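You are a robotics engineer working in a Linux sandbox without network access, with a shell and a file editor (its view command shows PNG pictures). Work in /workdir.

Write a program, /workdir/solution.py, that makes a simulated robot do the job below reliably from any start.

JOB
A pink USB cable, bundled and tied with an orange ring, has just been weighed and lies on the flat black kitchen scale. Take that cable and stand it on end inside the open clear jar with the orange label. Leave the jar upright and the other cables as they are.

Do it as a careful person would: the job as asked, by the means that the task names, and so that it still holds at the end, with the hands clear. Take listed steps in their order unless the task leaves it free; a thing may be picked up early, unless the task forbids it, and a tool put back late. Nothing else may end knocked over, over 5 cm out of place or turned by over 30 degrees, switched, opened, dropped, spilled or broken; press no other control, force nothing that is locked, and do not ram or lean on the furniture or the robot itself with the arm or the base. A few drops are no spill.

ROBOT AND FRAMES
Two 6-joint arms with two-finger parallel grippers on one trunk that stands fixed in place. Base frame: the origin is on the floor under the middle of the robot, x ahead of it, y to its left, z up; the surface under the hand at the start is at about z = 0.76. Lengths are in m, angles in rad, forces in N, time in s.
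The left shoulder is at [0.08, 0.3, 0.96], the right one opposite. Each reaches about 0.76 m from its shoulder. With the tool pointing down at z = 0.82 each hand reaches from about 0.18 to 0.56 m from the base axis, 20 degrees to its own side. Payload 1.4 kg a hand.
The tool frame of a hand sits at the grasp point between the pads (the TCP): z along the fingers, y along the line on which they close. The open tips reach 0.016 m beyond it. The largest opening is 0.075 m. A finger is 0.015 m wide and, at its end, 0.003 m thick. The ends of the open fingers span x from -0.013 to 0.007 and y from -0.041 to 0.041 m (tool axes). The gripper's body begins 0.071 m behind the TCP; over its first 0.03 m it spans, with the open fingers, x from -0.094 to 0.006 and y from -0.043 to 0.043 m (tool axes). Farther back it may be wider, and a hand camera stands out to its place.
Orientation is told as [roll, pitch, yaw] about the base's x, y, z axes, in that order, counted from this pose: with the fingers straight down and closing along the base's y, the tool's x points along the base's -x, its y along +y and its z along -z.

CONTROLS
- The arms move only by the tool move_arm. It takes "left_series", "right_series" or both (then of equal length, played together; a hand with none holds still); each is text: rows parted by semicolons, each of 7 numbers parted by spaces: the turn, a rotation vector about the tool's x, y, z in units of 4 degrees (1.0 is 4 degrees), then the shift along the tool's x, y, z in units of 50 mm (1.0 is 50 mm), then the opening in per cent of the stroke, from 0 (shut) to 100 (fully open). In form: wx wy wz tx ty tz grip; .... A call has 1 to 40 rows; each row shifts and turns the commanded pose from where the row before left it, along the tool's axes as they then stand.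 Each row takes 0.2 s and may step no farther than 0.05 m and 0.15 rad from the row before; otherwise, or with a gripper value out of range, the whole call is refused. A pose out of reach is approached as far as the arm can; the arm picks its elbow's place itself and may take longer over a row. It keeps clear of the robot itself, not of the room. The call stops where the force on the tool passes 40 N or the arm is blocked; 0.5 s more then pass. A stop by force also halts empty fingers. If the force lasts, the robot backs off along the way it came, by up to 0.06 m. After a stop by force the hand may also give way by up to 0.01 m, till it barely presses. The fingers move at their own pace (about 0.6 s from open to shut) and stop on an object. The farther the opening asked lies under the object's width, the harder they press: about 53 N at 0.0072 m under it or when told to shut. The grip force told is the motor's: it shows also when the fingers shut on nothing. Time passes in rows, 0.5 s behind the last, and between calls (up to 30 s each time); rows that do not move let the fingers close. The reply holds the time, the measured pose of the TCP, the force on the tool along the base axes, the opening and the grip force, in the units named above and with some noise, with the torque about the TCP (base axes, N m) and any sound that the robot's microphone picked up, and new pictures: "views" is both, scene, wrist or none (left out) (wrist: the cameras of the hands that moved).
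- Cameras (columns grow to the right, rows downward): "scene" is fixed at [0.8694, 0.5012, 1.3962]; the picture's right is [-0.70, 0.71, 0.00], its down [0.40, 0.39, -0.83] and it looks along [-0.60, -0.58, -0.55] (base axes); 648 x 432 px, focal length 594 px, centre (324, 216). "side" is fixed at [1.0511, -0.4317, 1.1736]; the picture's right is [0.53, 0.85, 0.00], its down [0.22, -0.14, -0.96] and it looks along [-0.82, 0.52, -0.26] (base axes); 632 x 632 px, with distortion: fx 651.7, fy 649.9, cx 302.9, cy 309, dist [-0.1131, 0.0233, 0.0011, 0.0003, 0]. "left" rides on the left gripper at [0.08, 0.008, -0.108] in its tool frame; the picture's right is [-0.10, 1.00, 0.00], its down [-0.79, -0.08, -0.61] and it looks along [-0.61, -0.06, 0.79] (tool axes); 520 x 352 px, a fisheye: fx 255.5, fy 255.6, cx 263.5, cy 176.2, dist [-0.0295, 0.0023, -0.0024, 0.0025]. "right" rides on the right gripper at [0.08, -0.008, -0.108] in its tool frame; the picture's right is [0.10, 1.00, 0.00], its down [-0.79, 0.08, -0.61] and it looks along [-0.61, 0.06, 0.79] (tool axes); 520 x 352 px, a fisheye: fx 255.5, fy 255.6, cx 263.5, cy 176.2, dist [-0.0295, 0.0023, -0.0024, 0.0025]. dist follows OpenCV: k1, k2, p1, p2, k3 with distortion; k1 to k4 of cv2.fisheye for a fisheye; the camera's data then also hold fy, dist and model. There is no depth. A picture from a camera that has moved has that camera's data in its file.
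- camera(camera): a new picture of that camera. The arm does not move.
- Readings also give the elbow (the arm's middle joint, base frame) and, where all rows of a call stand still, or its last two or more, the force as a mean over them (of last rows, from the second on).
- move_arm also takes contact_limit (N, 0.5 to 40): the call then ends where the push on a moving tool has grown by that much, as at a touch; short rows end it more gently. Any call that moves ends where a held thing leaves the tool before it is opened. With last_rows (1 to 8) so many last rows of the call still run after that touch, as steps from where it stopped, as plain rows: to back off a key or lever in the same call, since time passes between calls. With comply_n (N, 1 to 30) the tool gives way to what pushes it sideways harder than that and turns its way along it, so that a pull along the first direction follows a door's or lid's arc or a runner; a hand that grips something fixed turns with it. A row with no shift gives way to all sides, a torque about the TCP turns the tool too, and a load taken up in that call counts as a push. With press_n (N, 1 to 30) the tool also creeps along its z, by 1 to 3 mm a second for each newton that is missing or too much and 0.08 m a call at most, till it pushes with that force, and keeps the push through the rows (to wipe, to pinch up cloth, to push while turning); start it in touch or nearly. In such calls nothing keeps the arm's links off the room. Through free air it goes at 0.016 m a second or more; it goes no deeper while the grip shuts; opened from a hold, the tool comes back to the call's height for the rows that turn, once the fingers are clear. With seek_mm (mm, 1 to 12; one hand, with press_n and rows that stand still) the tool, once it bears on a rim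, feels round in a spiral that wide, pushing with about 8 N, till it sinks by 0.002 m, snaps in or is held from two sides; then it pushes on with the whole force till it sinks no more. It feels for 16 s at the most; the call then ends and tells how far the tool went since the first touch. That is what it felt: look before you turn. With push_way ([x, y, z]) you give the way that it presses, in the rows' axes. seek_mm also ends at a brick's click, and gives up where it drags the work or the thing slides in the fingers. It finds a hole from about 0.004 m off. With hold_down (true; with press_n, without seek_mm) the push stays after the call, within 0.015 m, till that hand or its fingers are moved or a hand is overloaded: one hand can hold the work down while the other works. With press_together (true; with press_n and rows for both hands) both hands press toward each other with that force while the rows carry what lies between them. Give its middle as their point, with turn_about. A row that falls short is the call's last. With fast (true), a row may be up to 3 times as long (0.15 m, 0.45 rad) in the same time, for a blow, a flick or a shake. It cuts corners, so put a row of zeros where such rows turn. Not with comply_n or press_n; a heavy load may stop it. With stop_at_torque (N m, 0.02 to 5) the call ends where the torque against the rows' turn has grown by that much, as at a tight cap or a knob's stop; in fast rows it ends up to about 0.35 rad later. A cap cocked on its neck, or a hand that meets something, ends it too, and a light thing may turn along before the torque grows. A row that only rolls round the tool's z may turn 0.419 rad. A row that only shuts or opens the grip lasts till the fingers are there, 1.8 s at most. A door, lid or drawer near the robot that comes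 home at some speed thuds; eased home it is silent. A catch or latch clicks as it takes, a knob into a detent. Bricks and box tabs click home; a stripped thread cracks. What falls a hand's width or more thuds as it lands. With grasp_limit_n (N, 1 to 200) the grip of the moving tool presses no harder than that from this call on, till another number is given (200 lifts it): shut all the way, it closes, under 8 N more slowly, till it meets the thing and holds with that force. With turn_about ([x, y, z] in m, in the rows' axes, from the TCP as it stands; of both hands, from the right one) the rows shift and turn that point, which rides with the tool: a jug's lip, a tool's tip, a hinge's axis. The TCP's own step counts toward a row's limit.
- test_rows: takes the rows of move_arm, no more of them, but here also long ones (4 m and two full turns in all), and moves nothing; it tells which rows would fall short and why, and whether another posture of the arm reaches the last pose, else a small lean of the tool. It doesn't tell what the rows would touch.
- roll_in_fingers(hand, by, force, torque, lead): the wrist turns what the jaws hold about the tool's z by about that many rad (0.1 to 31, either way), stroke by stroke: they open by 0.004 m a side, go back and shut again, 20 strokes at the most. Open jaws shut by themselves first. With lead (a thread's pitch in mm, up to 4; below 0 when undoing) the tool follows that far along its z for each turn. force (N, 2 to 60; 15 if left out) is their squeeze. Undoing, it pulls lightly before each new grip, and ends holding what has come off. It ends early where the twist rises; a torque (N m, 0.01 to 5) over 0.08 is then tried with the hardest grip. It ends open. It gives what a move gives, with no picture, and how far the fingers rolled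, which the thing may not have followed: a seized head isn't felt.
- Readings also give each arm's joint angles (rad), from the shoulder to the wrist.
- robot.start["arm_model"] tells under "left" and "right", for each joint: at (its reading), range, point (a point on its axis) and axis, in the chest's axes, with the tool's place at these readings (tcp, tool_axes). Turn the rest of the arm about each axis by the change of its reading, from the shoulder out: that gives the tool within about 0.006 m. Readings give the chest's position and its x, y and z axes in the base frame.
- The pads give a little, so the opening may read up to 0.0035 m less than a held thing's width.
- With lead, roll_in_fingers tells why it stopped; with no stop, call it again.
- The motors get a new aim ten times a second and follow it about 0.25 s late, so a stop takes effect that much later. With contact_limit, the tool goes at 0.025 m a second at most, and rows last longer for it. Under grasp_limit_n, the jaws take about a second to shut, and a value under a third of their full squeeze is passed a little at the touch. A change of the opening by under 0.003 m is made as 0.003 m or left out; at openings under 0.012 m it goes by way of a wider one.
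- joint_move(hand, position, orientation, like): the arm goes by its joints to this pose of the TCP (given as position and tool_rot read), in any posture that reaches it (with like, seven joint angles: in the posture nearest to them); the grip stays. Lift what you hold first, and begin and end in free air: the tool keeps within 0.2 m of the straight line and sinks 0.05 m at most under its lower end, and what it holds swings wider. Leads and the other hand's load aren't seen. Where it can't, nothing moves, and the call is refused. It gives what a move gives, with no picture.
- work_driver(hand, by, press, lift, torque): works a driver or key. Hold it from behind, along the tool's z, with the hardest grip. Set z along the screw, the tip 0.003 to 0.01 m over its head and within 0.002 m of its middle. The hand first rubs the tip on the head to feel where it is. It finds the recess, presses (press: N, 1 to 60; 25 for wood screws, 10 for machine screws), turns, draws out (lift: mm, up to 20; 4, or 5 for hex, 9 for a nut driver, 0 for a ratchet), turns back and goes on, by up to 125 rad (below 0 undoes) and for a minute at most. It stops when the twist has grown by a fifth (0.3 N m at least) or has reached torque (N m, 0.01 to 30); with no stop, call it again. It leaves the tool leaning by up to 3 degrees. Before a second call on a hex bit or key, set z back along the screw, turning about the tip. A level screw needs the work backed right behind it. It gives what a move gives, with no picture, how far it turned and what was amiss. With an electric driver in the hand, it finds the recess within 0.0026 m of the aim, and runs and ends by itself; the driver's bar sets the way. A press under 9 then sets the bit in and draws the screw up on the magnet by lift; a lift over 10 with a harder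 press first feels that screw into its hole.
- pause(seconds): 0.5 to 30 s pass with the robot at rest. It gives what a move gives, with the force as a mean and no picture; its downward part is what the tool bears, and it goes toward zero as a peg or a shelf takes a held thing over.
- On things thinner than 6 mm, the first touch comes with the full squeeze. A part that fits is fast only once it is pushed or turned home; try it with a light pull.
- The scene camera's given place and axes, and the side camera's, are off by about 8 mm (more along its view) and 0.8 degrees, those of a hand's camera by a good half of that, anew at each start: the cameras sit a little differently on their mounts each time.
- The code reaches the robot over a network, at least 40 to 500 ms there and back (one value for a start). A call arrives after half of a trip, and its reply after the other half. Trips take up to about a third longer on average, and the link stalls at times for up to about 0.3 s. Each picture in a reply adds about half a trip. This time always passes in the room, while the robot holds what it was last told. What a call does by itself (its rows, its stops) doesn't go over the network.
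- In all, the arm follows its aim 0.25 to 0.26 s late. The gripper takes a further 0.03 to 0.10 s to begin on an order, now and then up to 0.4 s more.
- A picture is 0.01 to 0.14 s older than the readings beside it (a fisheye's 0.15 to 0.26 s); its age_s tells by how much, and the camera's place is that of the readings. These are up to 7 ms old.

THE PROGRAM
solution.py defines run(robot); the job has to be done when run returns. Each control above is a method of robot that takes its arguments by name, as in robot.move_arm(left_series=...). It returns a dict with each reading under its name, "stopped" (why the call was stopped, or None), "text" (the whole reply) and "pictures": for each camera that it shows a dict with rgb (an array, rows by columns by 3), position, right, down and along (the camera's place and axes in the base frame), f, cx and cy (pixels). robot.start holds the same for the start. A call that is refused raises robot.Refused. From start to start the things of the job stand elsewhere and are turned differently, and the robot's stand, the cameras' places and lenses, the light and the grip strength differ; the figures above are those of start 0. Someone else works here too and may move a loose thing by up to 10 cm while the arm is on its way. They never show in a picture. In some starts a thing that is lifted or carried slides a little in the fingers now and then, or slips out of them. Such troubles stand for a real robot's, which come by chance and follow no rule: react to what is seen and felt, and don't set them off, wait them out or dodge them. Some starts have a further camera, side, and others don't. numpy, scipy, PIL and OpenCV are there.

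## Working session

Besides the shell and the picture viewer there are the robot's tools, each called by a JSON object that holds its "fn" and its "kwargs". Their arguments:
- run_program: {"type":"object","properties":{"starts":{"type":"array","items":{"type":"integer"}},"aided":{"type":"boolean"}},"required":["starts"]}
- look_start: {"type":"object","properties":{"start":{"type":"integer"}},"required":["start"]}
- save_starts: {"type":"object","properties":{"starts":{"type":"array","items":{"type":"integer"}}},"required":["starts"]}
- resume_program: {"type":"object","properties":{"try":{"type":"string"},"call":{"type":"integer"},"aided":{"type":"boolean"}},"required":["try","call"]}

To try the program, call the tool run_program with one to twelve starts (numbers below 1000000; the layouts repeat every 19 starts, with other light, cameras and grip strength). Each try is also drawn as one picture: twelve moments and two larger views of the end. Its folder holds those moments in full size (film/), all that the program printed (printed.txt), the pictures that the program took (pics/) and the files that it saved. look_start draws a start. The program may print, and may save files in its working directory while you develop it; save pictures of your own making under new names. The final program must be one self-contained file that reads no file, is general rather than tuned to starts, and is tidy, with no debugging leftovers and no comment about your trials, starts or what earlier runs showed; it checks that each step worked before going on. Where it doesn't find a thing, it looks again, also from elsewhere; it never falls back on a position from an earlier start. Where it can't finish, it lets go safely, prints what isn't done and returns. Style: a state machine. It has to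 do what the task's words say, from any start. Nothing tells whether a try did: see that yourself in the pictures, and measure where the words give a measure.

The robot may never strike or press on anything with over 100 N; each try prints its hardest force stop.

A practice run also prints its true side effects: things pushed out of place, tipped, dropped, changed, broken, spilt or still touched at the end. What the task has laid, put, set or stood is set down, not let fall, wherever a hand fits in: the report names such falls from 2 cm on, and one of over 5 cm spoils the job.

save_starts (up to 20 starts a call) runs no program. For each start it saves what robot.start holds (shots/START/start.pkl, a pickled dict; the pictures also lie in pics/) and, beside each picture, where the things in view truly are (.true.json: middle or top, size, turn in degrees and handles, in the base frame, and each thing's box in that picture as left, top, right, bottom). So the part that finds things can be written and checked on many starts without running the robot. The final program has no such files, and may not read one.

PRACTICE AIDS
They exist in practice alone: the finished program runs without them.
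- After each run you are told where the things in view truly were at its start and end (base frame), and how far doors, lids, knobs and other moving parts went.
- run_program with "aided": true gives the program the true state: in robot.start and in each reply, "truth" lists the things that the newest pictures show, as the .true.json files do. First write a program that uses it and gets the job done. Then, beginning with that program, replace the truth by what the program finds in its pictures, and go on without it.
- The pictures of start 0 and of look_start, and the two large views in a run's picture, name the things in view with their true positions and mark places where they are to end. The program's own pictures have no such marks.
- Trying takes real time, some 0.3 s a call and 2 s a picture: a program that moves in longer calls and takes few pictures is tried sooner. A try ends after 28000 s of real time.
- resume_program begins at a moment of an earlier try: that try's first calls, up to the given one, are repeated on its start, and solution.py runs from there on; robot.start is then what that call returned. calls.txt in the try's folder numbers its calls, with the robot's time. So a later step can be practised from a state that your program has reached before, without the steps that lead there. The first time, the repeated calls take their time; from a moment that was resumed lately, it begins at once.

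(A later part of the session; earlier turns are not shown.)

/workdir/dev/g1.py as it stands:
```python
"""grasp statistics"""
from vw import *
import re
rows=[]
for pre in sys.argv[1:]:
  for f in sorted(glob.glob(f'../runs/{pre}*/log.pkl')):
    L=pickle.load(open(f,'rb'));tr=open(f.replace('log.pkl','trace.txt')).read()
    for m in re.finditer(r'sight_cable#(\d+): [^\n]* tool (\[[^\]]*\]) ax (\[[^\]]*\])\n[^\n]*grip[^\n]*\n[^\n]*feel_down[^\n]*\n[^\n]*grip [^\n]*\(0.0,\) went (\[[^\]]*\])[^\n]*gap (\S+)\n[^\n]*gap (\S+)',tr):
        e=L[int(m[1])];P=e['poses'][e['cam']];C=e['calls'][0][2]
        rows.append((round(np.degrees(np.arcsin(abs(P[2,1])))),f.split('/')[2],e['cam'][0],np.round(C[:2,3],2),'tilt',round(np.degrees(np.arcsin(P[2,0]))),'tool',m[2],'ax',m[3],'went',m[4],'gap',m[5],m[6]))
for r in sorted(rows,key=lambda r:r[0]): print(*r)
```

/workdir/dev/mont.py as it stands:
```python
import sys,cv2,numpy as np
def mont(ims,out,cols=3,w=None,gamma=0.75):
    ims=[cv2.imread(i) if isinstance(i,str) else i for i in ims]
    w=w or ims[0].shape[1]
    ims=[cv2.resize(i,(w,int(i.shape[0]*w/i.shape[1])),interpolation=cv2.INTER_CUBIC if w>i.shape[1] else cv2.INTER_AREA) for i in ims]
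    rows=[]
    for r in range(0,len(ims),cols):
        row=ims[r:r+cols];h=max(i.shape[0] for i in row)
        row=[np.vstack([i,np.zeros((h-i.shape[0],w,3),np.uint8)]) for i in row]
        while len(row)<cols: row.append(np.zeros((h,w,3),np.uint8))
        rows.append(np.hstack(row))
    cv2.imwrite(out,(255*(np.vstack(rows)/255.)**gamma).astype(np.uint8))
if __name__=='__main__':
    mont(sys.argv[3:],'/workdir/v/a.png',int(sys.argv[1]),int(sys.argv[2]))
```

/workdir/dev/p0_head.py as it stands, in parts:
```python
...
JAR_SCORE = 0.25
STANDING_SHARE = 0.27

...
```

{"fn": "run_program", "kwargs": {"starts": [34,37,61,62,63,64,66,68], "aided": true}}

```text
start 34: the program ran to its end; ended at 177 s after 120 calls; force stops 0; side effects: none; picture: runs/016_start34/film.png
truly, at the start (base frame, m): pink tied USB cable middle [0.517, -0.149, 0.785], turned -90.0 degrees; clear cable jar middle [0.462, 0.138, 0.828], turned 111.0 degrees; kitchen scale tare button middle [0.414, -0.205, 0.779], slid to -0.0 (shut 0.0, open 0.002); kitchen scale middle [0.5, -0.15, 0.769], turned -90.0 degrees; copper wool tip cleaner middle [0.67, 0.143, 0.776], turned -90.0 degrees; holder jaw middle [0.704, 0.218, 0.776], slid to -0.0 (shut 0.0, open 0.03); circuit board holder middle [0.705, 0.217, 0.769], turned -112.0 degrees; rosin dish middle [0.711, 0.273, 0.763], turned -90.0 degrees; glass dipping dish middle [0.7, -0.185, 0.77], turned -90.0 degrees; green small USB plug middle [0.637, -0.084, 0.764], turned -122.0 degrees; soldering iron cord middle [0.745, -0.319, 0.768]; loose orange rubber ring middle [0.707, -0.125, 0.761]; copper wire spool middle [0.759, 0.364, 0.775], turned -90.0 degrees; green wide USB plug middle [0.641, -0.005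, 0.763], turned 114.0 degrees; green untied USB cable middle [0.689, -0.05, 0.764]; paste pot lid middle [0.801, 0.266, 0.784], turned -90.0 degrees
truly, at the end (base frame, m): pink tied USB cable middle [0.446, 0.143, 0.82], turned 157.0 degrees; clear cable jar middle [0.461, 0.138, 0.828], turned 110.0 degrees; kitchen scale tare button middle [0.414, -0.205, 0.779], slid to -0.0 (shut 0.0, open 0.002); kitchen scale middle [0.5, -0.15, 0.769], turned -90.0 degrees; copper wool tip cleaner middle [0.67, 0.143, 0.776], turned -90.0 degrees; holder jaw middle [0.704, 0.218, 0.776], slid to -0.0 (shut 0.0, open 0.03); circuit board holder middle [0.705, 0.217, 0.769], turned -112.0 degrees; green small USB plug middle [0.637, -0.084, 0.764], turned -122.0 degrees; rosin dish middle [0.711, 0.273, 0.763], turned -90.0 degrees; glass dipping dish middle [0.7, -0.185, 0.77], turned -90.0 degrees
truly, parts that move: kitchen scale tare button slides from 0 (shut) to 2 (open) mm: -0 at the start, -0 to -0 on the way, -0 at the end; holder jaw slides from 0 (shut) to 30 (open) mm: -0 at the start, -0 to -0 on the way, -0 at the end; lamp shade turns from -25 (shut) to 35 (open) degrees: -0 at the start, -0 to -0 on the way, -0 at the end
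FAULT drop_way True
CARRY: the cable has slipped out of the left hand
Done: the cable stands in the jar.

start 37: the program ran to its end; ended at 517 s after 371 calls; force stops 0; side effects: none; picture: runs/016_start37/film.png
truly, at the start (base frame, m): pink tied USB cable middle [0.467, -0.099, 0.785], turned -90.0 degrees; clear cable jar middle [0.437, 0.16, 0.828], turned 98.0 degrees; kitchen scale tare button middle [0.364, -0.155, 0.779], slid to -0.0 (shut 0.0, open 0.002); kitchen scale middle [0.45, -0.1, 0.769], turned -90.0 degrees; copper wool tip cleaner middle [0.62, 0.193, 0.776], turned -90.0 degrees; holder jaw middle [0.654, 0.268, 0.776], slid to -0.0 (shut 0.0, open 0.03); circuit board holder middle [0.655, 0.267, 0.769], turned -112.0 degrees; rosin dish middle [0.661, 0.323, 0.763], turned -90.0 degrees; soldering iron cord middle [0.695, -0.269, 0.768]; glass dipping dish middle [0.65, -0.135, 0.77], turned -90.0 degrees; green wide USB plug middle [0.591, 0.045, 0.763], turned 114.0 degrees; copper wire spool middle [0.709, 0.414, 0.775], turned -90.0 degrees; green small USB plug middle [0.587, -0.034, 0.764], turned -122.0 degrees; paste pot lid middle [0.751, 0.316, 0.784], turned -90.0 degrees; loose orange rubber ring middle [0.657, -0.075, 0.761]; green solder spool middle [0.743, 0.26, 0.775], turned -110.0 degrees
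truly, at the end (base frame, m): pink tied USB cable middle [0.336, -0.015, 0.767], turned -107.0 degrees; clear cable jar middle [0.437, 0.16, 0.828], turned 98.0 degrees; kitchen scale tare button middle [0.364, -0.154, 0.779], slid to -0.0 (shut 0.0, open 0.002); kitchen scale middle [0.449, -0.099, 0.769], turned -90.0 degrees; copper wool tip cleaner middle [0.62, 0.193, 0.776], turned -90.0 degrees; holder jaw middle [0.654, 0.268, 0.776], slid to -0.0 (shut 0.0, open 0.03); circuit board holder middle [0.655, 0.267, 0.769], turned -112.0 degrees; rosin dish middle [0.661, 0.323, 0.763], turned -90.0 degrees; glass dipping dish middle [0.65, -0.135, 0.77], turned -90.0 degrees; green wide USB plug middle [0.591, 0.045, 0.763], turned 114.0 degrees; soldering iron cord middle [0.695, -0.269, 0.768]; green small USB plug middle [0.587, -0.034, 0.764], turned -122.0 degrees; loose orange rubber ring middle [0.657, -0.075, 0.761]
truly, parts that move: kitchen scale tare button slides from 0 (shut) to 2 (open) mm: -0 at the start, -0 to -0 on the way, -0 at the end; holder jaw slides from 0 (shut) to 30 (open) mm: -0 at the start, -0 to -0 on the way, -0 at the end
FAULT drop_way True
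CARRY: the cable has slipped out of the left hand
GRASP: the fingers did not shut on the cable's waist
GRASP: the fingers did not shut on the cable's waist
GRASP: the fingers did not shut on the cable's waist
GRASP: the fingers did not shut on the cable's waist
GRASP: the fingers did not shut on the cable's waist
GRASP: the fingers did not shut on the cable's waist
GRASP: the fingers did not shut on the cable's waist
GRASP: the fingers did not shut on the cable's waist
GRASP: the fingers did not shut on the cable's waist
GRASP: the fingers did not shut on the cable's waist
Not done: the cable is not seen standing in the jar.

start 61: the program ran to its end; ended at 161 s after 118 calls; force stops 0; side effects: none; picture: runs/016_start61/film.png
truly, at the start (base frame, m): pink tied USB cable middle [0.517, -0.149, 0.785], turned -90.0 degrees; clear cable jar middle [0.455, 0.125, 0.828], turned 91.0 degrees; kitchen scale tare button middle [0.414, -0.205, 0.779], slid to -0.0 (shut 0.0, open 0.002); kitchen scale middle [0.5, -0.15, 0.769], turned -90.0 degrees; copper wool tip cleaner middle [0.67, 0.143, 0.776], turned -90.0 degrees; holder jaw middle [0.704, 0.218, 0.776], slid to -0.0 (shut 0.0, open 0.03); circuit board holder middle [0.705, 0.217, 0.769], turned -112.0 degrees; rosin dish middle [0.711, 0.273, 0.763], turned -90.0 degrees; glass dipping dish middle [0.7, -0.185, 0.77], turned -90.0 degrees; green small USB plug middle [0.637, -0.084, 0.764], turned -122.0 degrees; soldering iron cord middle [0.745, -0.319, 0.768]; loose orange rubber ring middle [0.707, -0.125, 0.761]; copper wire spool middle [0.759, 0.364, 0.775], turned -90.0 degrees; green wide USB plug middle [0.641, -0.005, 0.763], turned 114.0 degrees; green untied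 USB cable middle [0.689, -0.05, 0.764]; paste pot lid middle [0.801, 0.266, 0.784], turned -90.0 degrees
truly, at the end (base frame, m): pink tied USB cable middle [0.47, 0.143, 0.821], turned 51.0 degrees; clear cable jar middle [0.455, 0.125, 0.828], turned 91.0 degrees; kitchen scale tare button middle [0.414, -0.205, 0.779], slid to -0.0 (shut 0.0, open 0.002); kitchen scale middle [0.5, -0.15, 0.769], turned -90.0 degrees; copper wool tip cleaner middle [0.67, 0.143, 0.776], turned -90.0 degrees; holder jaw middle [0.704, 0.218, 0.776], slid to -0.0 (shut 0.0, open 0.03); circuit board holder middle [0.705, 0.217, 0.769], turned -112.0 degrees; green small USB plug middle [0.637, -0.084, 0.764], turned -122.0 degrees; rosin dish middle [0.711, 0.273, 0.763], turned -90.0 degrees; glass dipping dish middle [0.7, -0.185, 0.77], turned -90.0 degrees
truly, parts that move: kitchen scale tare button slides from 0 (shut) to 2 (open) mm: -0 at the start, -0 to -0 on the way, -0 at the end; holder jaw slides from 0 (shut) to 30 (open) mm: -0 at the start, -0 to -0 on the way, -0 at the end; lamp shade turns from -25 (shut) to 35 (open) degrees: -0 at the start, -0 to -0 on the way, -0 at the end
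FAULT drop_way True
CARRY: the cable has slipped out of the left hand
Done: the cable stands in the jar.

start 62: the program ran to its end; ended at 162 s after 119 calls; force stops 0; side effects: none; picture: runs/016_start62/film.png
truly, at the start (base frame, m): pink tied USB cable middle [0.517, -0.149, 0.785], turned -90.0 degrees; clear cable jar middle [0.485, 0.07, 0.828], turned -20.0 degrees; kitchen scale tare button middle [0.414, -0.205, 0.779], slid to -0.0 (shut 0.0, open 0.002); kitchen scale middle [0.5, -0.15, 0.769], turned -90.0 degrees; copper wool tip cleaner middle [0.67, 0.143, 0.776], turned -90.0 degrees; holder jaw middle [0.704, 0.218, 0.776], slid to -0.0 (shut 0.0, open 0.03); rosin dish middle [0.711, 0.273, 0.763], turned -90.0 degrees; circuit board holder middle [0.705, 0.217, 0.769], turned -112.0 degrees; glass dipping dish middle [0.7, -0.185, 0.77], turned -90.0 degrees; green small USB plug middle [0.637, -0.084, 0.764], turned -122.0 degrees; soldering iron cord middle [0.745, -0.319, 0.768]; loose orange rubber ring middle [0.707, -0.125, 0.761]; copper wire spool middle [0.759, 0.364, 0.775], turned -90.0 degrees; green wide USB plug middle [0.641, -0.005, 0.763], turned 114.0 degrees; green untied USB cable middle [0.689, -0.05, 0.764]; blue small USB plug middle [0.754, -0.125, 0.764], turned -112.0 degrees
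truly, at the end (base frame, m): pink tied USB cable middle [0.473, 0.079, 0.82], turned -29.0 degrees; clear cable jar middle [0.484, 0.07, 0.828], turned -20.0 degrees; kitchen scale tare button middle [0.414, -0.205, 0.779], slid to -0.0 (shut 0.0, open 0.002); kitchen scale middle [0.5, -0.15, 0.769], turned -90.0 degrees; copper wool tip cleaner middle [0.67, 0.143, 0.776], turned -90.0 degrees; green small USB plug middle [0.637, -0.084, 0.764], turned -122.0 degrees; holder jaw middle [0.704, 0.218, 0.776], slid to -0.0 (shut 0.0, open 0.03); glass dipping dish middle [0.7, -0.185, 0.77], turned -90.0 degrees; circuit board holder middle [0.705, 0.217, 0.769], turned -112.0 degrees; rosin dish middle [0.711, 0.273, 0.763], turned -90.0 degrees
truly, parts that move: kitchen scale tare button slides from 0 (shut) to 2 (open) mm: -0 at the start, -0 to -0 on the way, -0 at the end; holder jaw slides from 0 (shut) to 30 (open) mm: -0 at the start, -0 to -0 on the way, -0 at the end; lamp shade turns from -25 (shut) to 35 (open) degrees: -0 at the start, -0 to -0 on the way, -0 at the end
FAULT drop_taken True
CARRY: the cable has slipped out of the left hand
Done: the cable stands in the jar.

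start 63: the program ran to its end; ended at 142 s after 101 calls; force stops 0; side effects: none; picture: runs/016_start63/film.png
truly, at the start (base frame, m): pink tied USB cable middle [0.517, -0.149, 0.785], turned -90.0 degrees; clear cable jar middle [0.529, 0.198, 0.828], turned -89.0 degrees; kitchen scale tare button middle [0.414, -0.205, 0.779], slid to -0.0 (shut 0.0, open 0.002); kitchen scale middle [0.5, -0.15, 0.769], turned -90.0 degrees; copper wool tip cleaner middle [0.67, 0.143, 0.776], turned -90.0 degrees; holder jaw middle [0.704, 0.218, 0.776], slid to -0.0 (shut 0.0, open 0.03); rosin dish middle [0.711, 0.273, 0.763], turned -90.0 degrees; circuit board holder middle [0.705, 0.217, 0.769], turned -112.0 degrees; glass dipping dish middle [0.7, -0.185, 0.77], turned -90.0 degrees; green small USB plug middle [0.637, -0.084, 0.764], turned -122.0 degrees; soldering iron cord middle [0.745, -0.319, 0.768]; copper wire spool middle [0.759, 0.364, 0.775], turned -90.0 degrees; green wide USB plug middle [0.641, -0.005, 0.763], turned 114.0 degrees; green untied USB cable middle [0.689, -0.05, 0.764]; blue small USB plug middle [0.754, -0.125, 0.764], turned -112.0 degrees; paste pot lid middle [0.801, 0.266, 0.784], turned -90.0 degrees
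truly, at the end (base frame, m): pink tied USB cable middle [0.514, 0.201, 0.82], turned -10.0 degrees; clear cable jar middle [0.528, 0.198, 0.828], turned -89.0 degrees; kitchen scale tare button middle [0.414, -0.205, 0.779], slid to -0.0 (shut 0.0, open 0.002); kitchen scale middle [0.5, -0.15, 0.769], turned -90.0 degrees; copper wool tip cleaner middle [0.67, 0.143, 0.776], turned -90.0 degrees; circuit board holder middle [0.705, 0.217, 0.769], turned -112.0 degrees; green small USB plug middle [0.637, -0.084, 0.764], turned -122.0 degrees; rosin dish middle [0.711, 0.273, 0.763], turned -90.0 degrees; glass dipping dish middle [0.7, -0.185, 0.77], turned -90.0 degrees
truly, parts that move: kitchen scale tare button slides from 0 (shut) to 2 (open) mm: -0 at the start, -0 to -0 on the way, -0 at the end; holder jaw slides from 0 (shut) to 30 (open) mm: -0 at the start, -0 to -0 on the way, -0 at the end; lamp shade turns from -25 (shut) to 35 (open) degrees: -0 at the start, -0 to -0 on the way, -0 at the end
FAULT drop_meet True
TAKE_OVER: the taking hand does not see the cable
Done: the cable stands in the jar.

start 64: the program ran to its end; ended at 175 s after 130 calls; force stops 0; side effects: none; picture: runs/016_start64/film.png
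truly, at the start (base frame, m): pink tied USB cable middle [0.517, -0.199, 0.785], turned -90.0 degrees; clear cable jar middle [0.429, 0.026, 0.828], turned 82.0 degrees; kitchen scale tare button middle [0.414, -0.255, 0.779], slid to -0.0 (shut 0.0, open 0.002); kitchen scale middle [0.5, -0.2, 0.769], turned -90.0 degrees; green small USB plug middle [0.637, -0.134, 0.764], turned -122.0 degrees; glass dipping dish middle [0.7, -0.235, 0.77], turned -90.0 degrees; rosin dish middle [0.711, 0.223, 0.763], turned -90.0 degrees; holder jaw middle [0.704, 0.168, 0.776], slid to -0.0 (shut 0.0, open 0.03); loose orange rubber ring middle [0.707, -0.175, 0.761]; circuit board holder middle [0.705, 0.167, 0.769], turned -112.0 degrees; copper wool tip cleaner middle [0.67, 0.093, 0.776], turned -90.0 degrees; green wide USB plug middle [0.641, -0.055, 0.763], turned 114.0 degrees; soldering iron cord middle [0.745, -0.369, 0.768]; green untied USB cable middle [0.689, -0.1, 0.764]; copper wire spool middle [0.759, 0.314, 0.775], turned -90.0 degrees; blue small USB plug middle [0.754, -0.175, 0.764], turned -112.0 degrees
truly, at the end (base frame, m): pink tied USB cable middle [0.445, 0.015, 0.821], turned 143.0 degrees; clear cable jar middle [0.429, 0.026, 0.828], turned 82.0 degrees; kitchen scale tare button middle [0.414, -0.255, 0.779], slid to -0.0 (shut 0.0, open 0.002); kitchen scale middle [0.5, -0.2, 0.769], turned -90.0 degrees; green small USB plug middle [0.637, -0.134, 0.764], turned -122.0 degrees; glass dipping dish middle [0.7, -0.235, 0.77], turned -90.0 degrees; green wide USB plug middle [0.641, -0.055, 0.763], turned 114.0 degrees; holder jaw middle [0.704, 0.168, 0.776], slid to -0.0 (shut 0.0, open 0.03); loose orange rubber ring middle [0.707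, -0.175, 0.761]; copper wool tip cleaner middle [0.67, 0.093, 0.776], turned -90.0 degrees; rosin dish middle [0.711, 0.223, 0.763], turned -90.0 degrees; circuit board holder middle [0.705, 0.167, 0.769], turned -112.0 degrees
truly, parts that move: kitchen scale tare button slides from 0 (shut) to 2 (open) mm: -0 at the start, -0 to -0 on the way, -0 at the end; holder jaw slides from 0 (shut) to 30 (open) mm: -0 at the start, -0 to -0 on the way, -0 at the end
FAULT drop_taken True
CARRY: the cable has slipped out of the left hand
Done: the cable stands in the jar.

start 66: the program ran to its end; ended at 186 s after 110 calls; force stops 0; side effects: none; picture: runs/016_start66/film.png
truly, at the start (base frame, m): pink tied USB cable middle [0.567, -0.149, 0.785], turned -90.0 degrees; clear cable jar middle [0.562, 0.04, 0.828], turned 65.0 degrees; kitchen scale tare button middle [0.464, -0.205, 0.779], slid to -0.0 (shut 0.0, open 0.002); kitchen scale middle [0.55, -0.15, 0.769], turned -90.0 degrees; copper wool tip cleaner middle [0.72, 0.143, 0.776], turned -90.0 degrees; green small USB plug middle [0.687, -0.084, 0.764], turned -122.0 degrees; holder jaw middle [0.754, 0.218, 0.776], slid to -0.0 (shut 0.0, open 0.03); circuit board holder middle [0.755, 0.217, 0.769], turned -112.0 degrees; rosin dish middle [0.761, 0.273, 0.763], turned -90.0 degrees; glass dipping dish middle [0.75, -0.185, 0.77], turned -90.0 degrees; soldering iron cord middle [0.795, -0.319, 0.768]; loose orange rubber ring middle [0.757, -0.125, 0.761]; green wide USB plug middle [0.691, -0.005, 0.763], turned 114.0 degrees; copper wire spool middle [0.809, 0.364, 0.775], turned -90.0 degrees; green untied USB cable middle [0.739, -0.05, 0.764]
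truly, at the end (base frame, m): pink tied USB cable middle [0.559, 0.039, 0.811], turned -37.0 degrees; clear cable jar middle [0.561, 0.04, 0.828], turned 64.0 degrees; kitchen scale tare button middle [0.464, -0.205, 0.779], slid to -0.0 (shut 0.0, open 0.002); kitchen scale middle [0.55, -0.15, 0.769], turned -90.0 degrees
truly, parts that move: kitchen scale tare button slides from 0 (shut) to 2 (open) mm: -0 at the start, -0 to -0 on the way, -0 at the end; holder jaw slides from 0 (shut) to 30 (open) mm: -0 at the start, -0 to -0 on the way, -0 at the end
FAULT drop_meet True
TAKE_OVER: the taking hand does not see the cable
Done: the cable stands in the jar.

start 68: the program ran to its end; ended at 146 s after 97 calls; force stops 0; side effects: none; picture: runs/016_start68/film.png
truly, at the start (base frame, m): pink tied USB cable middle [0.567, -0.099, 0.785], turned -90.0 degrees; clear cable jar middle [0.554, 0.16, 0.828], turned 104.0 degrees; kitchen scale tare button middle [0.464, -0.155, 0.779], slid to -0.0 (shut 0.0, open 0.002); kitchen scale middle [0.55, -0.1, 0.769], turned -90.0 degrees; copper wool tip cleaner middle [0.72, 0.193, 0.776], turned -90.0 degrees; holder jaw middle [0.754, 0.268, 0.776], slid to -0.0 (shut 0.0, open 0.03); circuit board holder middle [0.755, 0.267, 0.769], turned -112.0 degrees; rosin dish middle [0.761, 0.323, 0.763], turned -90.0 degrees; glass dipping dish middle [0.75, -0.135, 0.77], turned -90.0 degrees; green wide USB plug middle [0.691, 0.045, 0.763], turned 114.0 degrees; green small USB plug middle [0.687, -0.034, 0.764], turned -122.0 degrees; soldering iron cord middle [0.795, -0.269, 0.768]; loose orange rubber ring middle [0.757, -0.075, 0.761]; copper wire spool middle [0.809, 0.414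, 0.775], turned -90.0 degrees
truly, at the end (base frame, m): pink tied USB cable middle [0.574, 0.156, 0.821], turned 165.0 degrees; clear cable jar middle [0.554, 0.16, 0.828], turned 104.0 degrees; kitchen scale tare button middle [0.464, -0.155, 0.779], slid to -0.0 (shut 0.0, open 0.002); kitchen scale middle [0.55, -0.1, 0.769], turned -90.0 degrees
truly, parts that move: kitchen scale tare button slides from 0 (shut) to 2 (open) mm: -0 at the start, -0 to -0 on the way, -0 at the end; holder jaw slides from 0 (shut) to 30 (open) mm: -0 at the start, -0 to -0 on the way, -0 at the end; lamp shade turns from -25 (shut) to 35 (open) degrees: -0 at the start, -0 to -0 on the way, -0 at the end
FAULT drop_lift True
PRESENT: the cable has slipped out of the right hand
Done: the cable stands in the jar.
```

```bash
cd /workdir/dev; python3 g1.py 016; python3 an.py 016 | cut -c1-330
```

```text
0 016_start34 r [ 0.49 -0.13] tilt -18 tool [-3  1 10] ax [ 0.945  0.012 -0.328] went [-2 -1  0] gap 0.0189 0.0189
0 016_start62 r [ 0.52 -0.14] tilt 12 tool [-6 -3  6] ax [0.982 0.    0.189] went [2 1 0] gap 0.0226 0.0224
0 016_start62 r [ 0.55 -0.11] tilt -28 tool [ 0 -1  5] ax [ 0.892 -0.    -0.452] went [0 1 0] gap 0.0216 0.0216
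0 016_start63 r [ 0.52 -0.15] tilt 12 tool [-5 -1 10] ax [ 0.981 -0.001  0.196] went [1 0 1] gap 0.0206 0.0203
0 016_start63 r [ 0.49 -0.1 ] tilt -18 tool [-2  0  9] ax [ 0.944  0.016 -0.33 ] went [1 0 0] gap 0.0199 0.0199
0 016_start64 r [ 0.57 -0.04] tilt -29 tool [-2 -2  6] ax [ 0.885  0.013 -0.465] went [0 0 0] gap 0.0205 0.0201
1 016_start61 r [ 0.52 -0.15] tilt 12 tool [-6 -3  6] ax [0.979 0.002 0.203] went [0 0 0] gap 0.0209 0.0207
1 016_start64 r [ 0.52 -0.2 ] tilt 12 tool [ 1 -2  1] ax [0.983 0.001 0.185] went [1 0 1] gap 0.0198 0.0198
2 016_start34 r [ 0.52 -0.15] tilt 12 tool [-6 -5  8] ax [0.975 0.006 0.223] went [2 0 0] gap 0.0207 0.0207
5 016_start37 r [ 0.47 -0.1 ] tilt 12 tool [-5  2  7] ax [0.981 0.    0.192] went [0 0 0] gap 0.0202 0.0202
5 016_start61 l [0.39 0.01] tilt -18 tool [-3 -1 12] ax [ 0.953  0.005 -0.302] went [ 0  0 -1] gap 0.0195 0.0195
5 016_start68 r [ 0.55 -0.1 ] tilt -28 tool [-2  3 11] ax [ 0.881  0.014 -0.473] went [1 0 0] gap 0.0209 0.0207
10 016_start68 r [ 0.57 -0.09] tilt 12 tool [-4 -3  6] ax [0.976 0.005 0.217] went [3 0 0] gap 0.0216 0.0214
11 016_start66 r [ 0.57 -0.14] tilt 12 tool [-4 -4  7] ax [0.979 0.002 0.205] went [-1  0  0] gap 0.0228 0.0228
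12 016_start66 r [ 0.57 -0.14] tilt -17 tool [12  4 -5] ax [ 0.93  -0.011 -0.368] went [3 1 1] gap 0.0126 0.0126
016_start34 cmove [-24  16   0] jmove [-1  0] gaps 0.0207 0.0126 0.0189 0.0123 moved 5,17,10,1,3,3,27,0,2,3,0,1 held [19 -2 37] 23d jar>=0.48 lc [[1.07], [1.06]] sh [0.01, 0.96] FAULT drop_way True; CARRY: the cable has slipped out of the left hand
016_start37 cmove [-131   84  -18] jmove [0 0] gaps 0.0202 0.0126 0.0 0.0 0.0 0.0 0.0 0.0 0.0 0.0 0.0 0.0 moved 3,19,1,1,3 jar>=0.77 lc [[1.07], [1.05], [1.06], [1.04], [1.06], [1.06], [1.06], [1.05], [1.06], [1.05], [1.06]] sh [0.02] FAULT drop_way True; CARRY: the cable has slipped out of the left hand; GRASP: the fingers did 
016_start61 cmove [-120  172  -18] jmove [0 0] gaps 0.0209 0.0125 0.0195 0.0125 moved 7,6,2,1,4,4,3,2,1,2,1,1 held [22 -1 32] 34d jar>=0.51 lc [[1.07], [1.04]] sh [0.04, 0.97] FAULT drop_way True; CARRY: the cable has slipped out of the left hand
016_start62 cmove [43 29  0] jmove [-1  0] gaps 0.0226 0.0124 0.0216 0.0124 moved 2,17,4,1,4,4,19,3,3,2,1,1 held [18  4 37] 24d jar>=0.59 lc [[1.07], [1.01]] sh [0.04, 0.97] FAULT drop_taken True; CARRY: the cable has slipped out of the left hand
016_start63 cmove [-23  46   0] jmove [-1  0] gaps 0.0206 0.0199 0.0123 moved 2,None,None,0,12,2,1,7,1,1 held [19  8 36] 26d jar>=0.61 lc [[1.06], [1.06]] sh [0.79] FAULT drop_meet True; TAKE_OVER: the taking hand does not see the cable
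016_start64 cmove [ 60 155 -18] jmove [0 0] gaps 0.0198 0.0124 0.0205 0.0124 moved 6,21,9,9,3,2,40,18,8,2,1,0 held [16  1 41] 21d jar>=0.47 lc [[1.07], [1.06]] sh [0.22, 0.97] FAULT drop_taken True; CARRY: the cable has slipped out of the left hand
016_start66 cmove [-8  7 12] jmove [-1  0] gaps 0.0228 0.0126 0.0138 moved 2,None,None,2,19,1,0,2,1,1 held [15  0 38] 20d jar>=0.48 lc [[1.07], [0.87]] sh [0.66] FAULT drop_meet True; TAKE_OVER: the taking hand does not see the cable
016_start68 cmove [-15  -6   0] jmove [0 0] gaps 0.0216 0.0209 0.0126 moved 4,14,3,2,3,2,0 held [19  5 37] 25d jar>=0.52 lc [[1.06], [1.06]] sh [0.89] FAULT drop_lift True; PRESENT: the cable has slipped out of the right hand
```

```bash
cd /workdir/dev; grep -v "find_jar\|scene cable\|side cable\|lying_c" ../runs/016_start37/trace.txt | cut -c1-130 | sed -n '/slipped/,$p' | grep -A14 "== grasp" | head -50;  grep -n "take_over\|present\|sight_cable\|standing" ../runs/016_start64/trace.txt | cut -c1-130 | tail -22
```

```text
== grasp t=80.8
   r glide 2.9s [ 0.326 -0.036  0.818] err [ 0 -3 -1] 1d gap 0.0548
  #25 right cable ([0.333, -0.017, 0.767], -118.0, [0.76, 0.773]) jar ([0.437, 0.16, 0.828], 0)
     sight_cable#25: [ 0.329 -0.024  0.776] moved [ 0  3 -1] tool [ 1  3 44] ax [ 0.948  0.006 -0.317]
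   r glide 2.5s [ 0.325 -0.029  0.799] err [-1  1 -1] 0d gap 0.0548
   r feel_down 6.0s [ 0.325 -0.029  0.795] (0.05,) went [-1  0 -4] F [0.06, -0.68, 4.6] gap 0.0548
  #26 right cable ([0.333, -0.017, 0.767], -118.0, [0.76, 0.773]) jar ([0.437, 0.16, 0.828], 0)
     sight_cable#26: [ 0.329 -0.024  0.775] moved [ 0  0 -1] tool [ 0 -1 22] ax [ 0.945  0.01  -0.328]
   r glide 2.3s [ 0.322 -0.032  0.804] err [-3 -3 -3] 1d gap 0.0548
   r glide 2.0s [ 0.318 -0.043  0.808] err [-1  0  1] 0d gap 0.0548
   r feel_down 8.4s [ 0.32  -0.042  0.795] (0.05,) went [  2   1 -13] F [-1.31, -0.38, 4.76] gap 0.0548
  #27 right cable ([0.333, -0.017, 0.767], -118.0, [0.76, 0.773]) jar ([0.437, 0.16, 0.828], 0)
     sight_cable#27: [ 0.331 -0.028  0.776] moved [  9  10 -11] tool [-11  -1  23] ax [ 0.946  0.016 -0.324]
   r grip 1.4s [ 0.321 -0.042  0.795] (0.034,) went [ 1 -1  0] F [-0.2, 0.69, 0.97] gap 0.0338
   r feel_down 3.8s [ 0.32  -0.043  0.792] (0.025,) went [-1  0 -3] F [-0.5, 0.29, 4.8] gap 0.0336
--
== grasp t=124.0
   r glide 3.5s [ 0.329 -0.029  0.828] err [-1 -1  3] 1d gap 0.055
  #36 right cable ([0.333, -0.017, 0.767], -118.0, [0.76, 0.773]) jar ([0.437, 0.16, 0.828], 0)
     sight_cable#36: [ 0.333 -0.023  0.776] moved [ 1  3 -3] tool [-11   1  51] ax [0.998 0.004 0.062]
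   r glide 2.5s [ 0.331 -0.025  0.802] err [ 0  1 -1] 0d gap 0.055
   r feel_down 6.1s [ 0.332 -0.024  0.796] (0.05,) went [ 1  1 -6] F [-0.2, -0.21, 3.95] gap 0.055
  #37 right cable ([0.333, -0.017, 0.767], -118.0, [0.76, 0.773]) jar ([0.437, 0.16, 0.828], 0)
     sight_cable#37: [ 0.332 -0.021  0.775] moved [-1  2 -1] tool [-4  2 20] ax [ 0.999 -0.002  0.032]
   r glide 3.2s [ 0.333 -0.022  0.81 ] err [0 2 2] 0d gap 0.055
   r glide 1.0s [ 0.329 -0.028  0.808] err [1 2 0] 0d gap 0.055
   r feel_down 8.6s [ 0.332 -0.025  0.795] (0.05,) went [  3   3 -13] F [-1.02, -0.36, 4.41] gap 0.055
  #38 right cable ([0.333, -0.017, 0.767], -118.0, [0.76, 0.773]) jar ([0.437, 0.16, 0.828], 0)
     sight_cable#38: [ 0.332 -0.022  0.775] moved [  3   5 -11] tool [-3  1 20] ax [ 1.    -0.004  0.014]
   r grip 1.4s [ 0.335 -0.025  0.795] (0.034,) went [ 4 -1  0] F [1.66, 1.77, 2.56] gap 0.034
   r feel_down 2.0s [ 0.335 -0.025  0.795] (0.025,) went [0 0 0] F [0.84, 0.87, 3.87] gap 0.034
--
== grasp t=167.3
   r glide 3.1s [ 0.322 -0.038  0.817] err [-1 -2 -3] 1d gap 0.0554
  #46 right cable ([0.333, -0.017, 0.767], -118.0, [0.76, 0.773]) jar ([0.437, 0.16, 0.828], 0)
     sight_cable#46: [ 0.328 -0.027  0.775] moved [ 1  2 -3] tool [ 9  1 43] ax [ 0.875  0.019 -0.484]
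   r glide 1.5s [ 0.324 -0.034  0.799] err [0 0 1] 0d gap 0.0554
   r feel_down 6.0s [ 0.324 -0.033  0.794] (0.05,) went [ 0  1 -6] F [-0.22, -0.8, 5.17] gap 0.0554
  #47 right cable ([0.333, -0.017, 0.767], -118.0, [0.76, 0.773]) jar ([0.437, 0.16, 0.828], 0)
     sight_cable#47: [ 0.33  -0.025  0.773] moved [ 2  2 -2] tool [ 1 -1 23] ax [ 0.882  0.065 -0.466]
   r glide 2.3s [ 0.321 -0.035  0.804] err [-3 -3 -1] 1d gap 0.0554
   r glide 2.2s [ 0.313 -0.052  0.805] err [0 0 0] 0d gap 0.0554
   r feel_down 5.6s [ 0.316 -0.05   0.793] (0.05,) went [  3   2 -12] F [-1.08, -0.15, 5.02] gap 0.0552
  #48 right cable ([0.333, -0.017, 0.767], -118.0, [0.76, 0.773]) jar ([0.437, 0.16, 0.828], 0)
     sight_cable#48: [ 0.328 -0.034  0.777] moved [  9  11 -10] tool [-9  0 24] ax [ 0.865  0.008 -0.501]
   r grip 1.4s [ 0.317 -0.051  0.794] (0.034,) went [1 0 0] F [0.22, 0.47, 1.31] gap 0.0342
   r feel_down 3.6s [ 0.318 -0.049  0.789] (0.025,) went [ 1  2 -4] F [-1.29, -0.99, 5.35] gap 0.0342
--
== grasp t=207.1
   r glide 3.0s [ 0.336 -0.03   0.822] err [3 0 0] 1d gap 0.055
38:     sight_cable#8: [ 0.523 -0.2    0.796] moved [0 2 9] tool [ 1 -2  1] ax [0.983 0.001 0.185]
43:== present t=51.8
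48:     sight_cable#10: [ 0.502 -0.112  0.921] moved [ 2 -2  6] tool [-1  1  5] ax [0.973 0.003 0.231]
50:== take_over t=59.2
53:     sight_cable#11: [ 0.493 -0.094  0.915] moved [-9 18 -6] tool [ 22  21 109] ax [-0.442 -0.019 -0.897]
56:     sight_cable#12: [ 0.501 -0.098  0.912] moved [ 8 -4 -3] tool [ 8 -4 97] ax [-0.414  0.003 -0.91 ]
59:     sight_cable#13: [ 0.494 -0.097  0.919] moved [-6  1  7] tool [21  0 57] ax [-0.436 -0.002 -0.9  ]
66:     sight_cable#14: [ 0.495 -0.1    0.917] moved [ 0 -2 -3] tool [19  1 37] ax [0.397 0.009 0.918]
77:     standing_share#16: 0.22
96:     sight_cable#21: [ 0.57  -0.04   0.781] moved [ 0  0 -3] tool [32  8 88] ax [-0.872 -0.067  0.486]
102:     sight_cable#23: [ 0.568 -0.041  0.781] moved [-3 -1  0] tool [17  0 39] ax [ 0.879  0.001 -0.476]
106:     sight_cable#24: [ 0.568 -0.044  0.778] moved [ 0 -3 -2] tool [-2 -2  6] ax [ 0.885  0.013 -0.465]
111:== present t=116.0
116:     sight_cable#26: [ 0.526 -0.047  0.941] moved [-2 -1  0] tool [-3  2  8] ax [-0.881 -0.016  0.472]
118:== take_over t=124.5
121:     sight_cable#27: [ 0.508 -0.012  0.948] moved [-18  35   7] tool [19 16 82] ax [-0.445 -0.002 -0.896]
124:     sight_cable#28: [ 0.518 -0.021  0.935] moved [ 10  -8 -13] tool [ 14   6 107] ax [-0.414 -0.007 -0.91 ]
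127:     sight_cable#29: [ 0.521 -0.027  0.932] moved [ 3 -7 -3] tool [16 -3 72] ax [-0.414 -0.003 -0.91 ]
134:     sight_cable#30: [ 0.524 -0.03   0.931] moved [ 2 -1 -1] tool [16  0 40] ax [ 0.378 -0.025  0.926]
142:     sight_cable#33: [0.36  0.078 0.989] moved [ 1  0 -1] tool [16  1 41] ax [ 0.364 -0.     0.931]
146:     sight_cable#34: [0.429 0.035 0.977] moved [ 0  0 -1] tool [16  1 41] ax [0.364 0.003 0.932]
167:     standing_share#37: 0.97
```

```bash
cd /workdir/dev; python3 vw.py f 3 r016_start37 26 37 48 r016_start64 16 27 28 11 12 13
```

```text
(no output)
```

View /workdir/v/a.png

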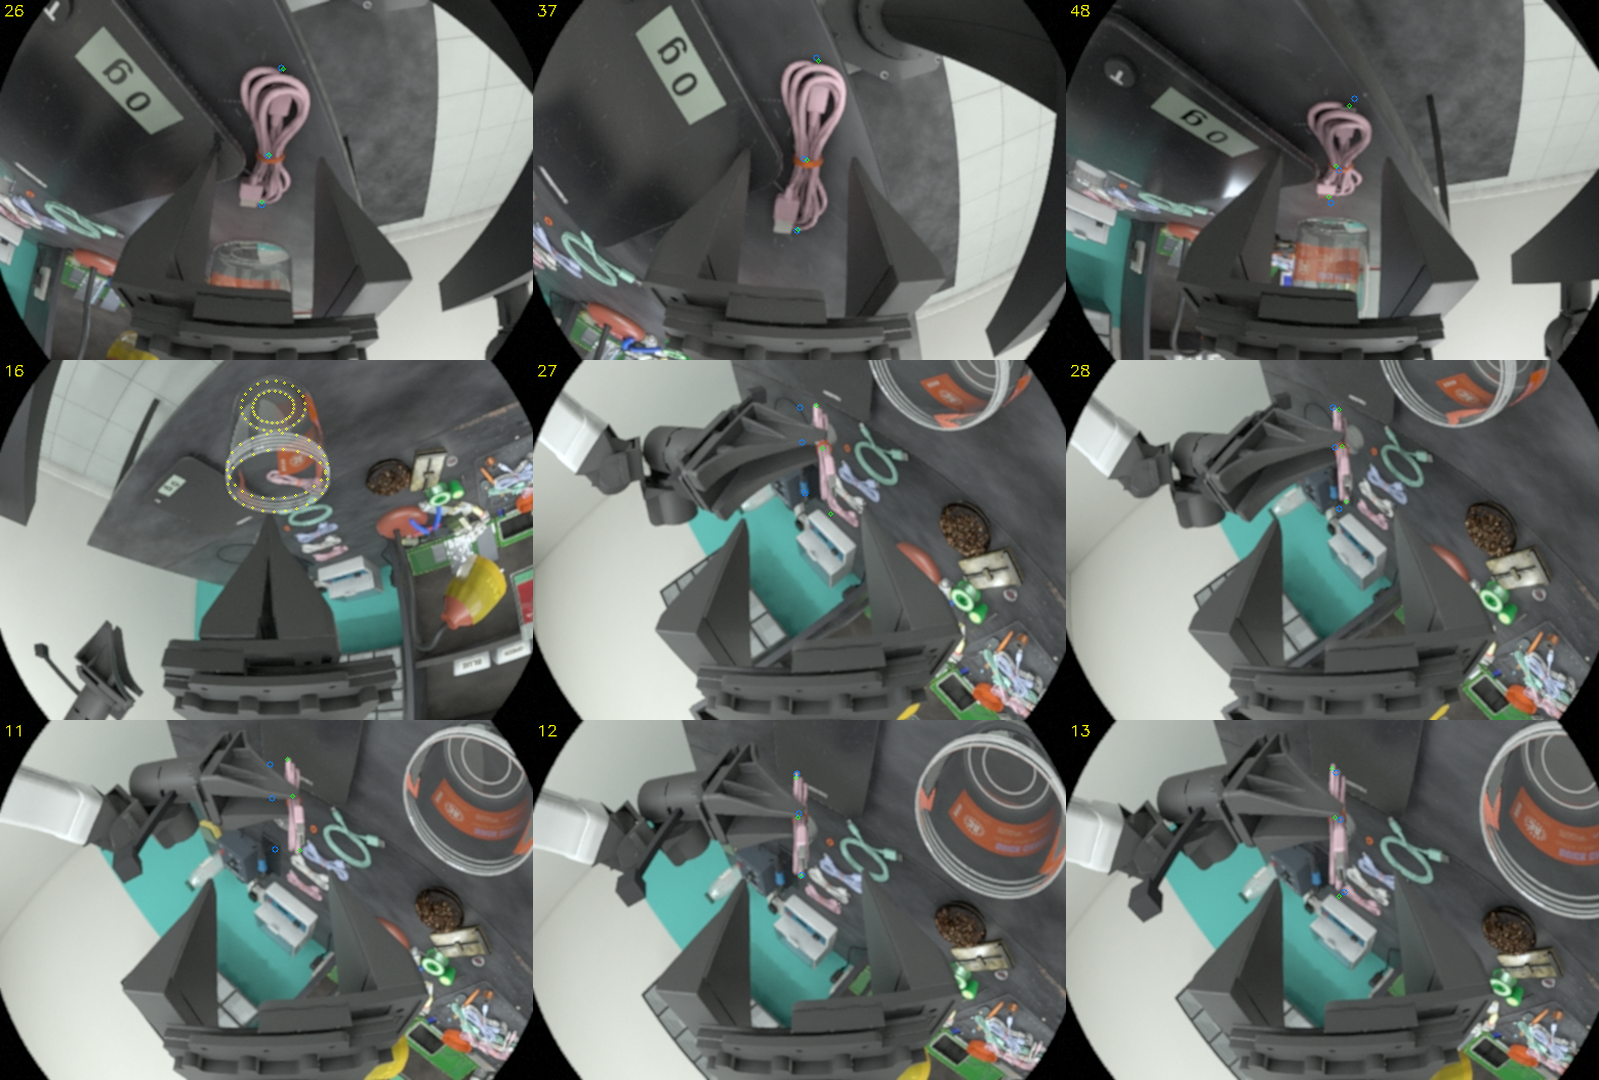

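```bash
cd /workdir/dev; sed -i 's/STANDING_SHARE = 0.27/STANDING_SHARE = 0.33/' p0_head.py; cat t4.py
```

```text
import pickle,time,sys,types
exec(open('p0_head.py').read()+open('p1_see.py').read()+open('p2_arm.py').read())
from reach import truth
np.set_printoptions(precision=3,suppress=True,linewidth=200)
def put(arm,q):
    P=arm.forward(q[None])[0][0];a=np.zeros(7);a[arm.joints]=q
    arm.readings.update({arm.side+'_position':P[:3,3],arm.side+'_tool_rot':Rotation.from_matrix(P[:3,:3]*[-1,1,-1]).as_euler('xyz'),arm.side+'_joint angles':a})
def sw(a,g,o,jar):
    p=plan_swing(a,g,o,jar);S=a.spheres(p,a.held);put(a,p[-1])
    return f"[{a.side[0]} j{room_to_jar(S,jar).min():.3f} t{room_to_table(S).min():.3f} o{room_between(S,o.spheres(o.angles,o.held)).min():.3f} L{np.linalg.norm(np.diff(p,axis=0),axis=1).sum():.1f}]"
def sim(s,c,j,yaw=np.pi/2):
    st=pickle.load(open(f'../shots/{s}/start.pkl','rb'));rd=dict(st);rb=types.SimpleNamespace(start=st)
    arms=[Arm(rb,k,rd) for k in('left','right')];jar=pose_of([j[0],j[1],0.896]);cable=pose_of(c)@turn(z=yaw)
    for a in arms: put(a,a.solve(a.lookout(*LOOKOUTS[0]))[0][0])
    t0=time.time();g,grip,lying=choose_pick(arms,cable,jar);t=arms[g is arms[0]];gr=lying@np.linalg.inv(grip)
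    out=f"{s} {g.side} tilt {np.degrees(np.arcsin(grip[2,0])):.0f} roll {np.degrees(np.arcsin(grip[1,2])):.0f} x{lying[:2,0].round()} room {np.degrees(g.solve(gr)[1][0]):.0f} "+sw(g,hover_pose(g,gr),t,jar);g.held=grip
    for n in range(3):
        eg=taking_grip(t,jar);give,taking=choose_meeting(g,t,eg,np.array([c[0]-0.03,c[1]+0.03,MEETING_Z]),jar);C=give@g.held
        out+=f"\n   beta {np.degrees(np.arcsin(eg[0,0])):.0f} at {C[:3,3]} ax {C[:3,0]} n {C[:3,2]} q {np.degrees(g.solve(give)[0][0]).round()} {np.degrees(t.solve(C@taking)[0][0]).round()} "+sw(g,give,t,jar)+sw(t,C@taking@shift(z=-TAKING_STANDOFFS[0]),g,jar)
        put(t,t.solve(C@taking)[0][0]);t.held=eg;g.held=None;put(g,g.solve(give@shift(z=-0.06))[0][0]);out+=sw(g,g.lookout(*LOOKOUTS[0]),t,jar);g,t=t,g
        if can_place(g,g.held,jar): break
    out+="\n   "+sw(g,hanging_pose(g,g.held,jar,0.03,0.04),t,jar)
    for h in(0.02,-0.02,-0.07,-0.132):
        P=hanging_pose(g,g.held,jar,h);out+=f" lean {np.degrees(np.arccos(min(1,-(P@g.held)[2,0]))):.0f}/{np.degrees(g.solve(P)[1][0]):.0f}"
    return out+f" {time.time()-t0:.1f}s"
if __name__=='__main__':
  for s in range(19):
    T=truth(s);print(sim(s,np.array(T['pink tied USB cable']['centre']),T['clear cable jar']['centre']))
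```

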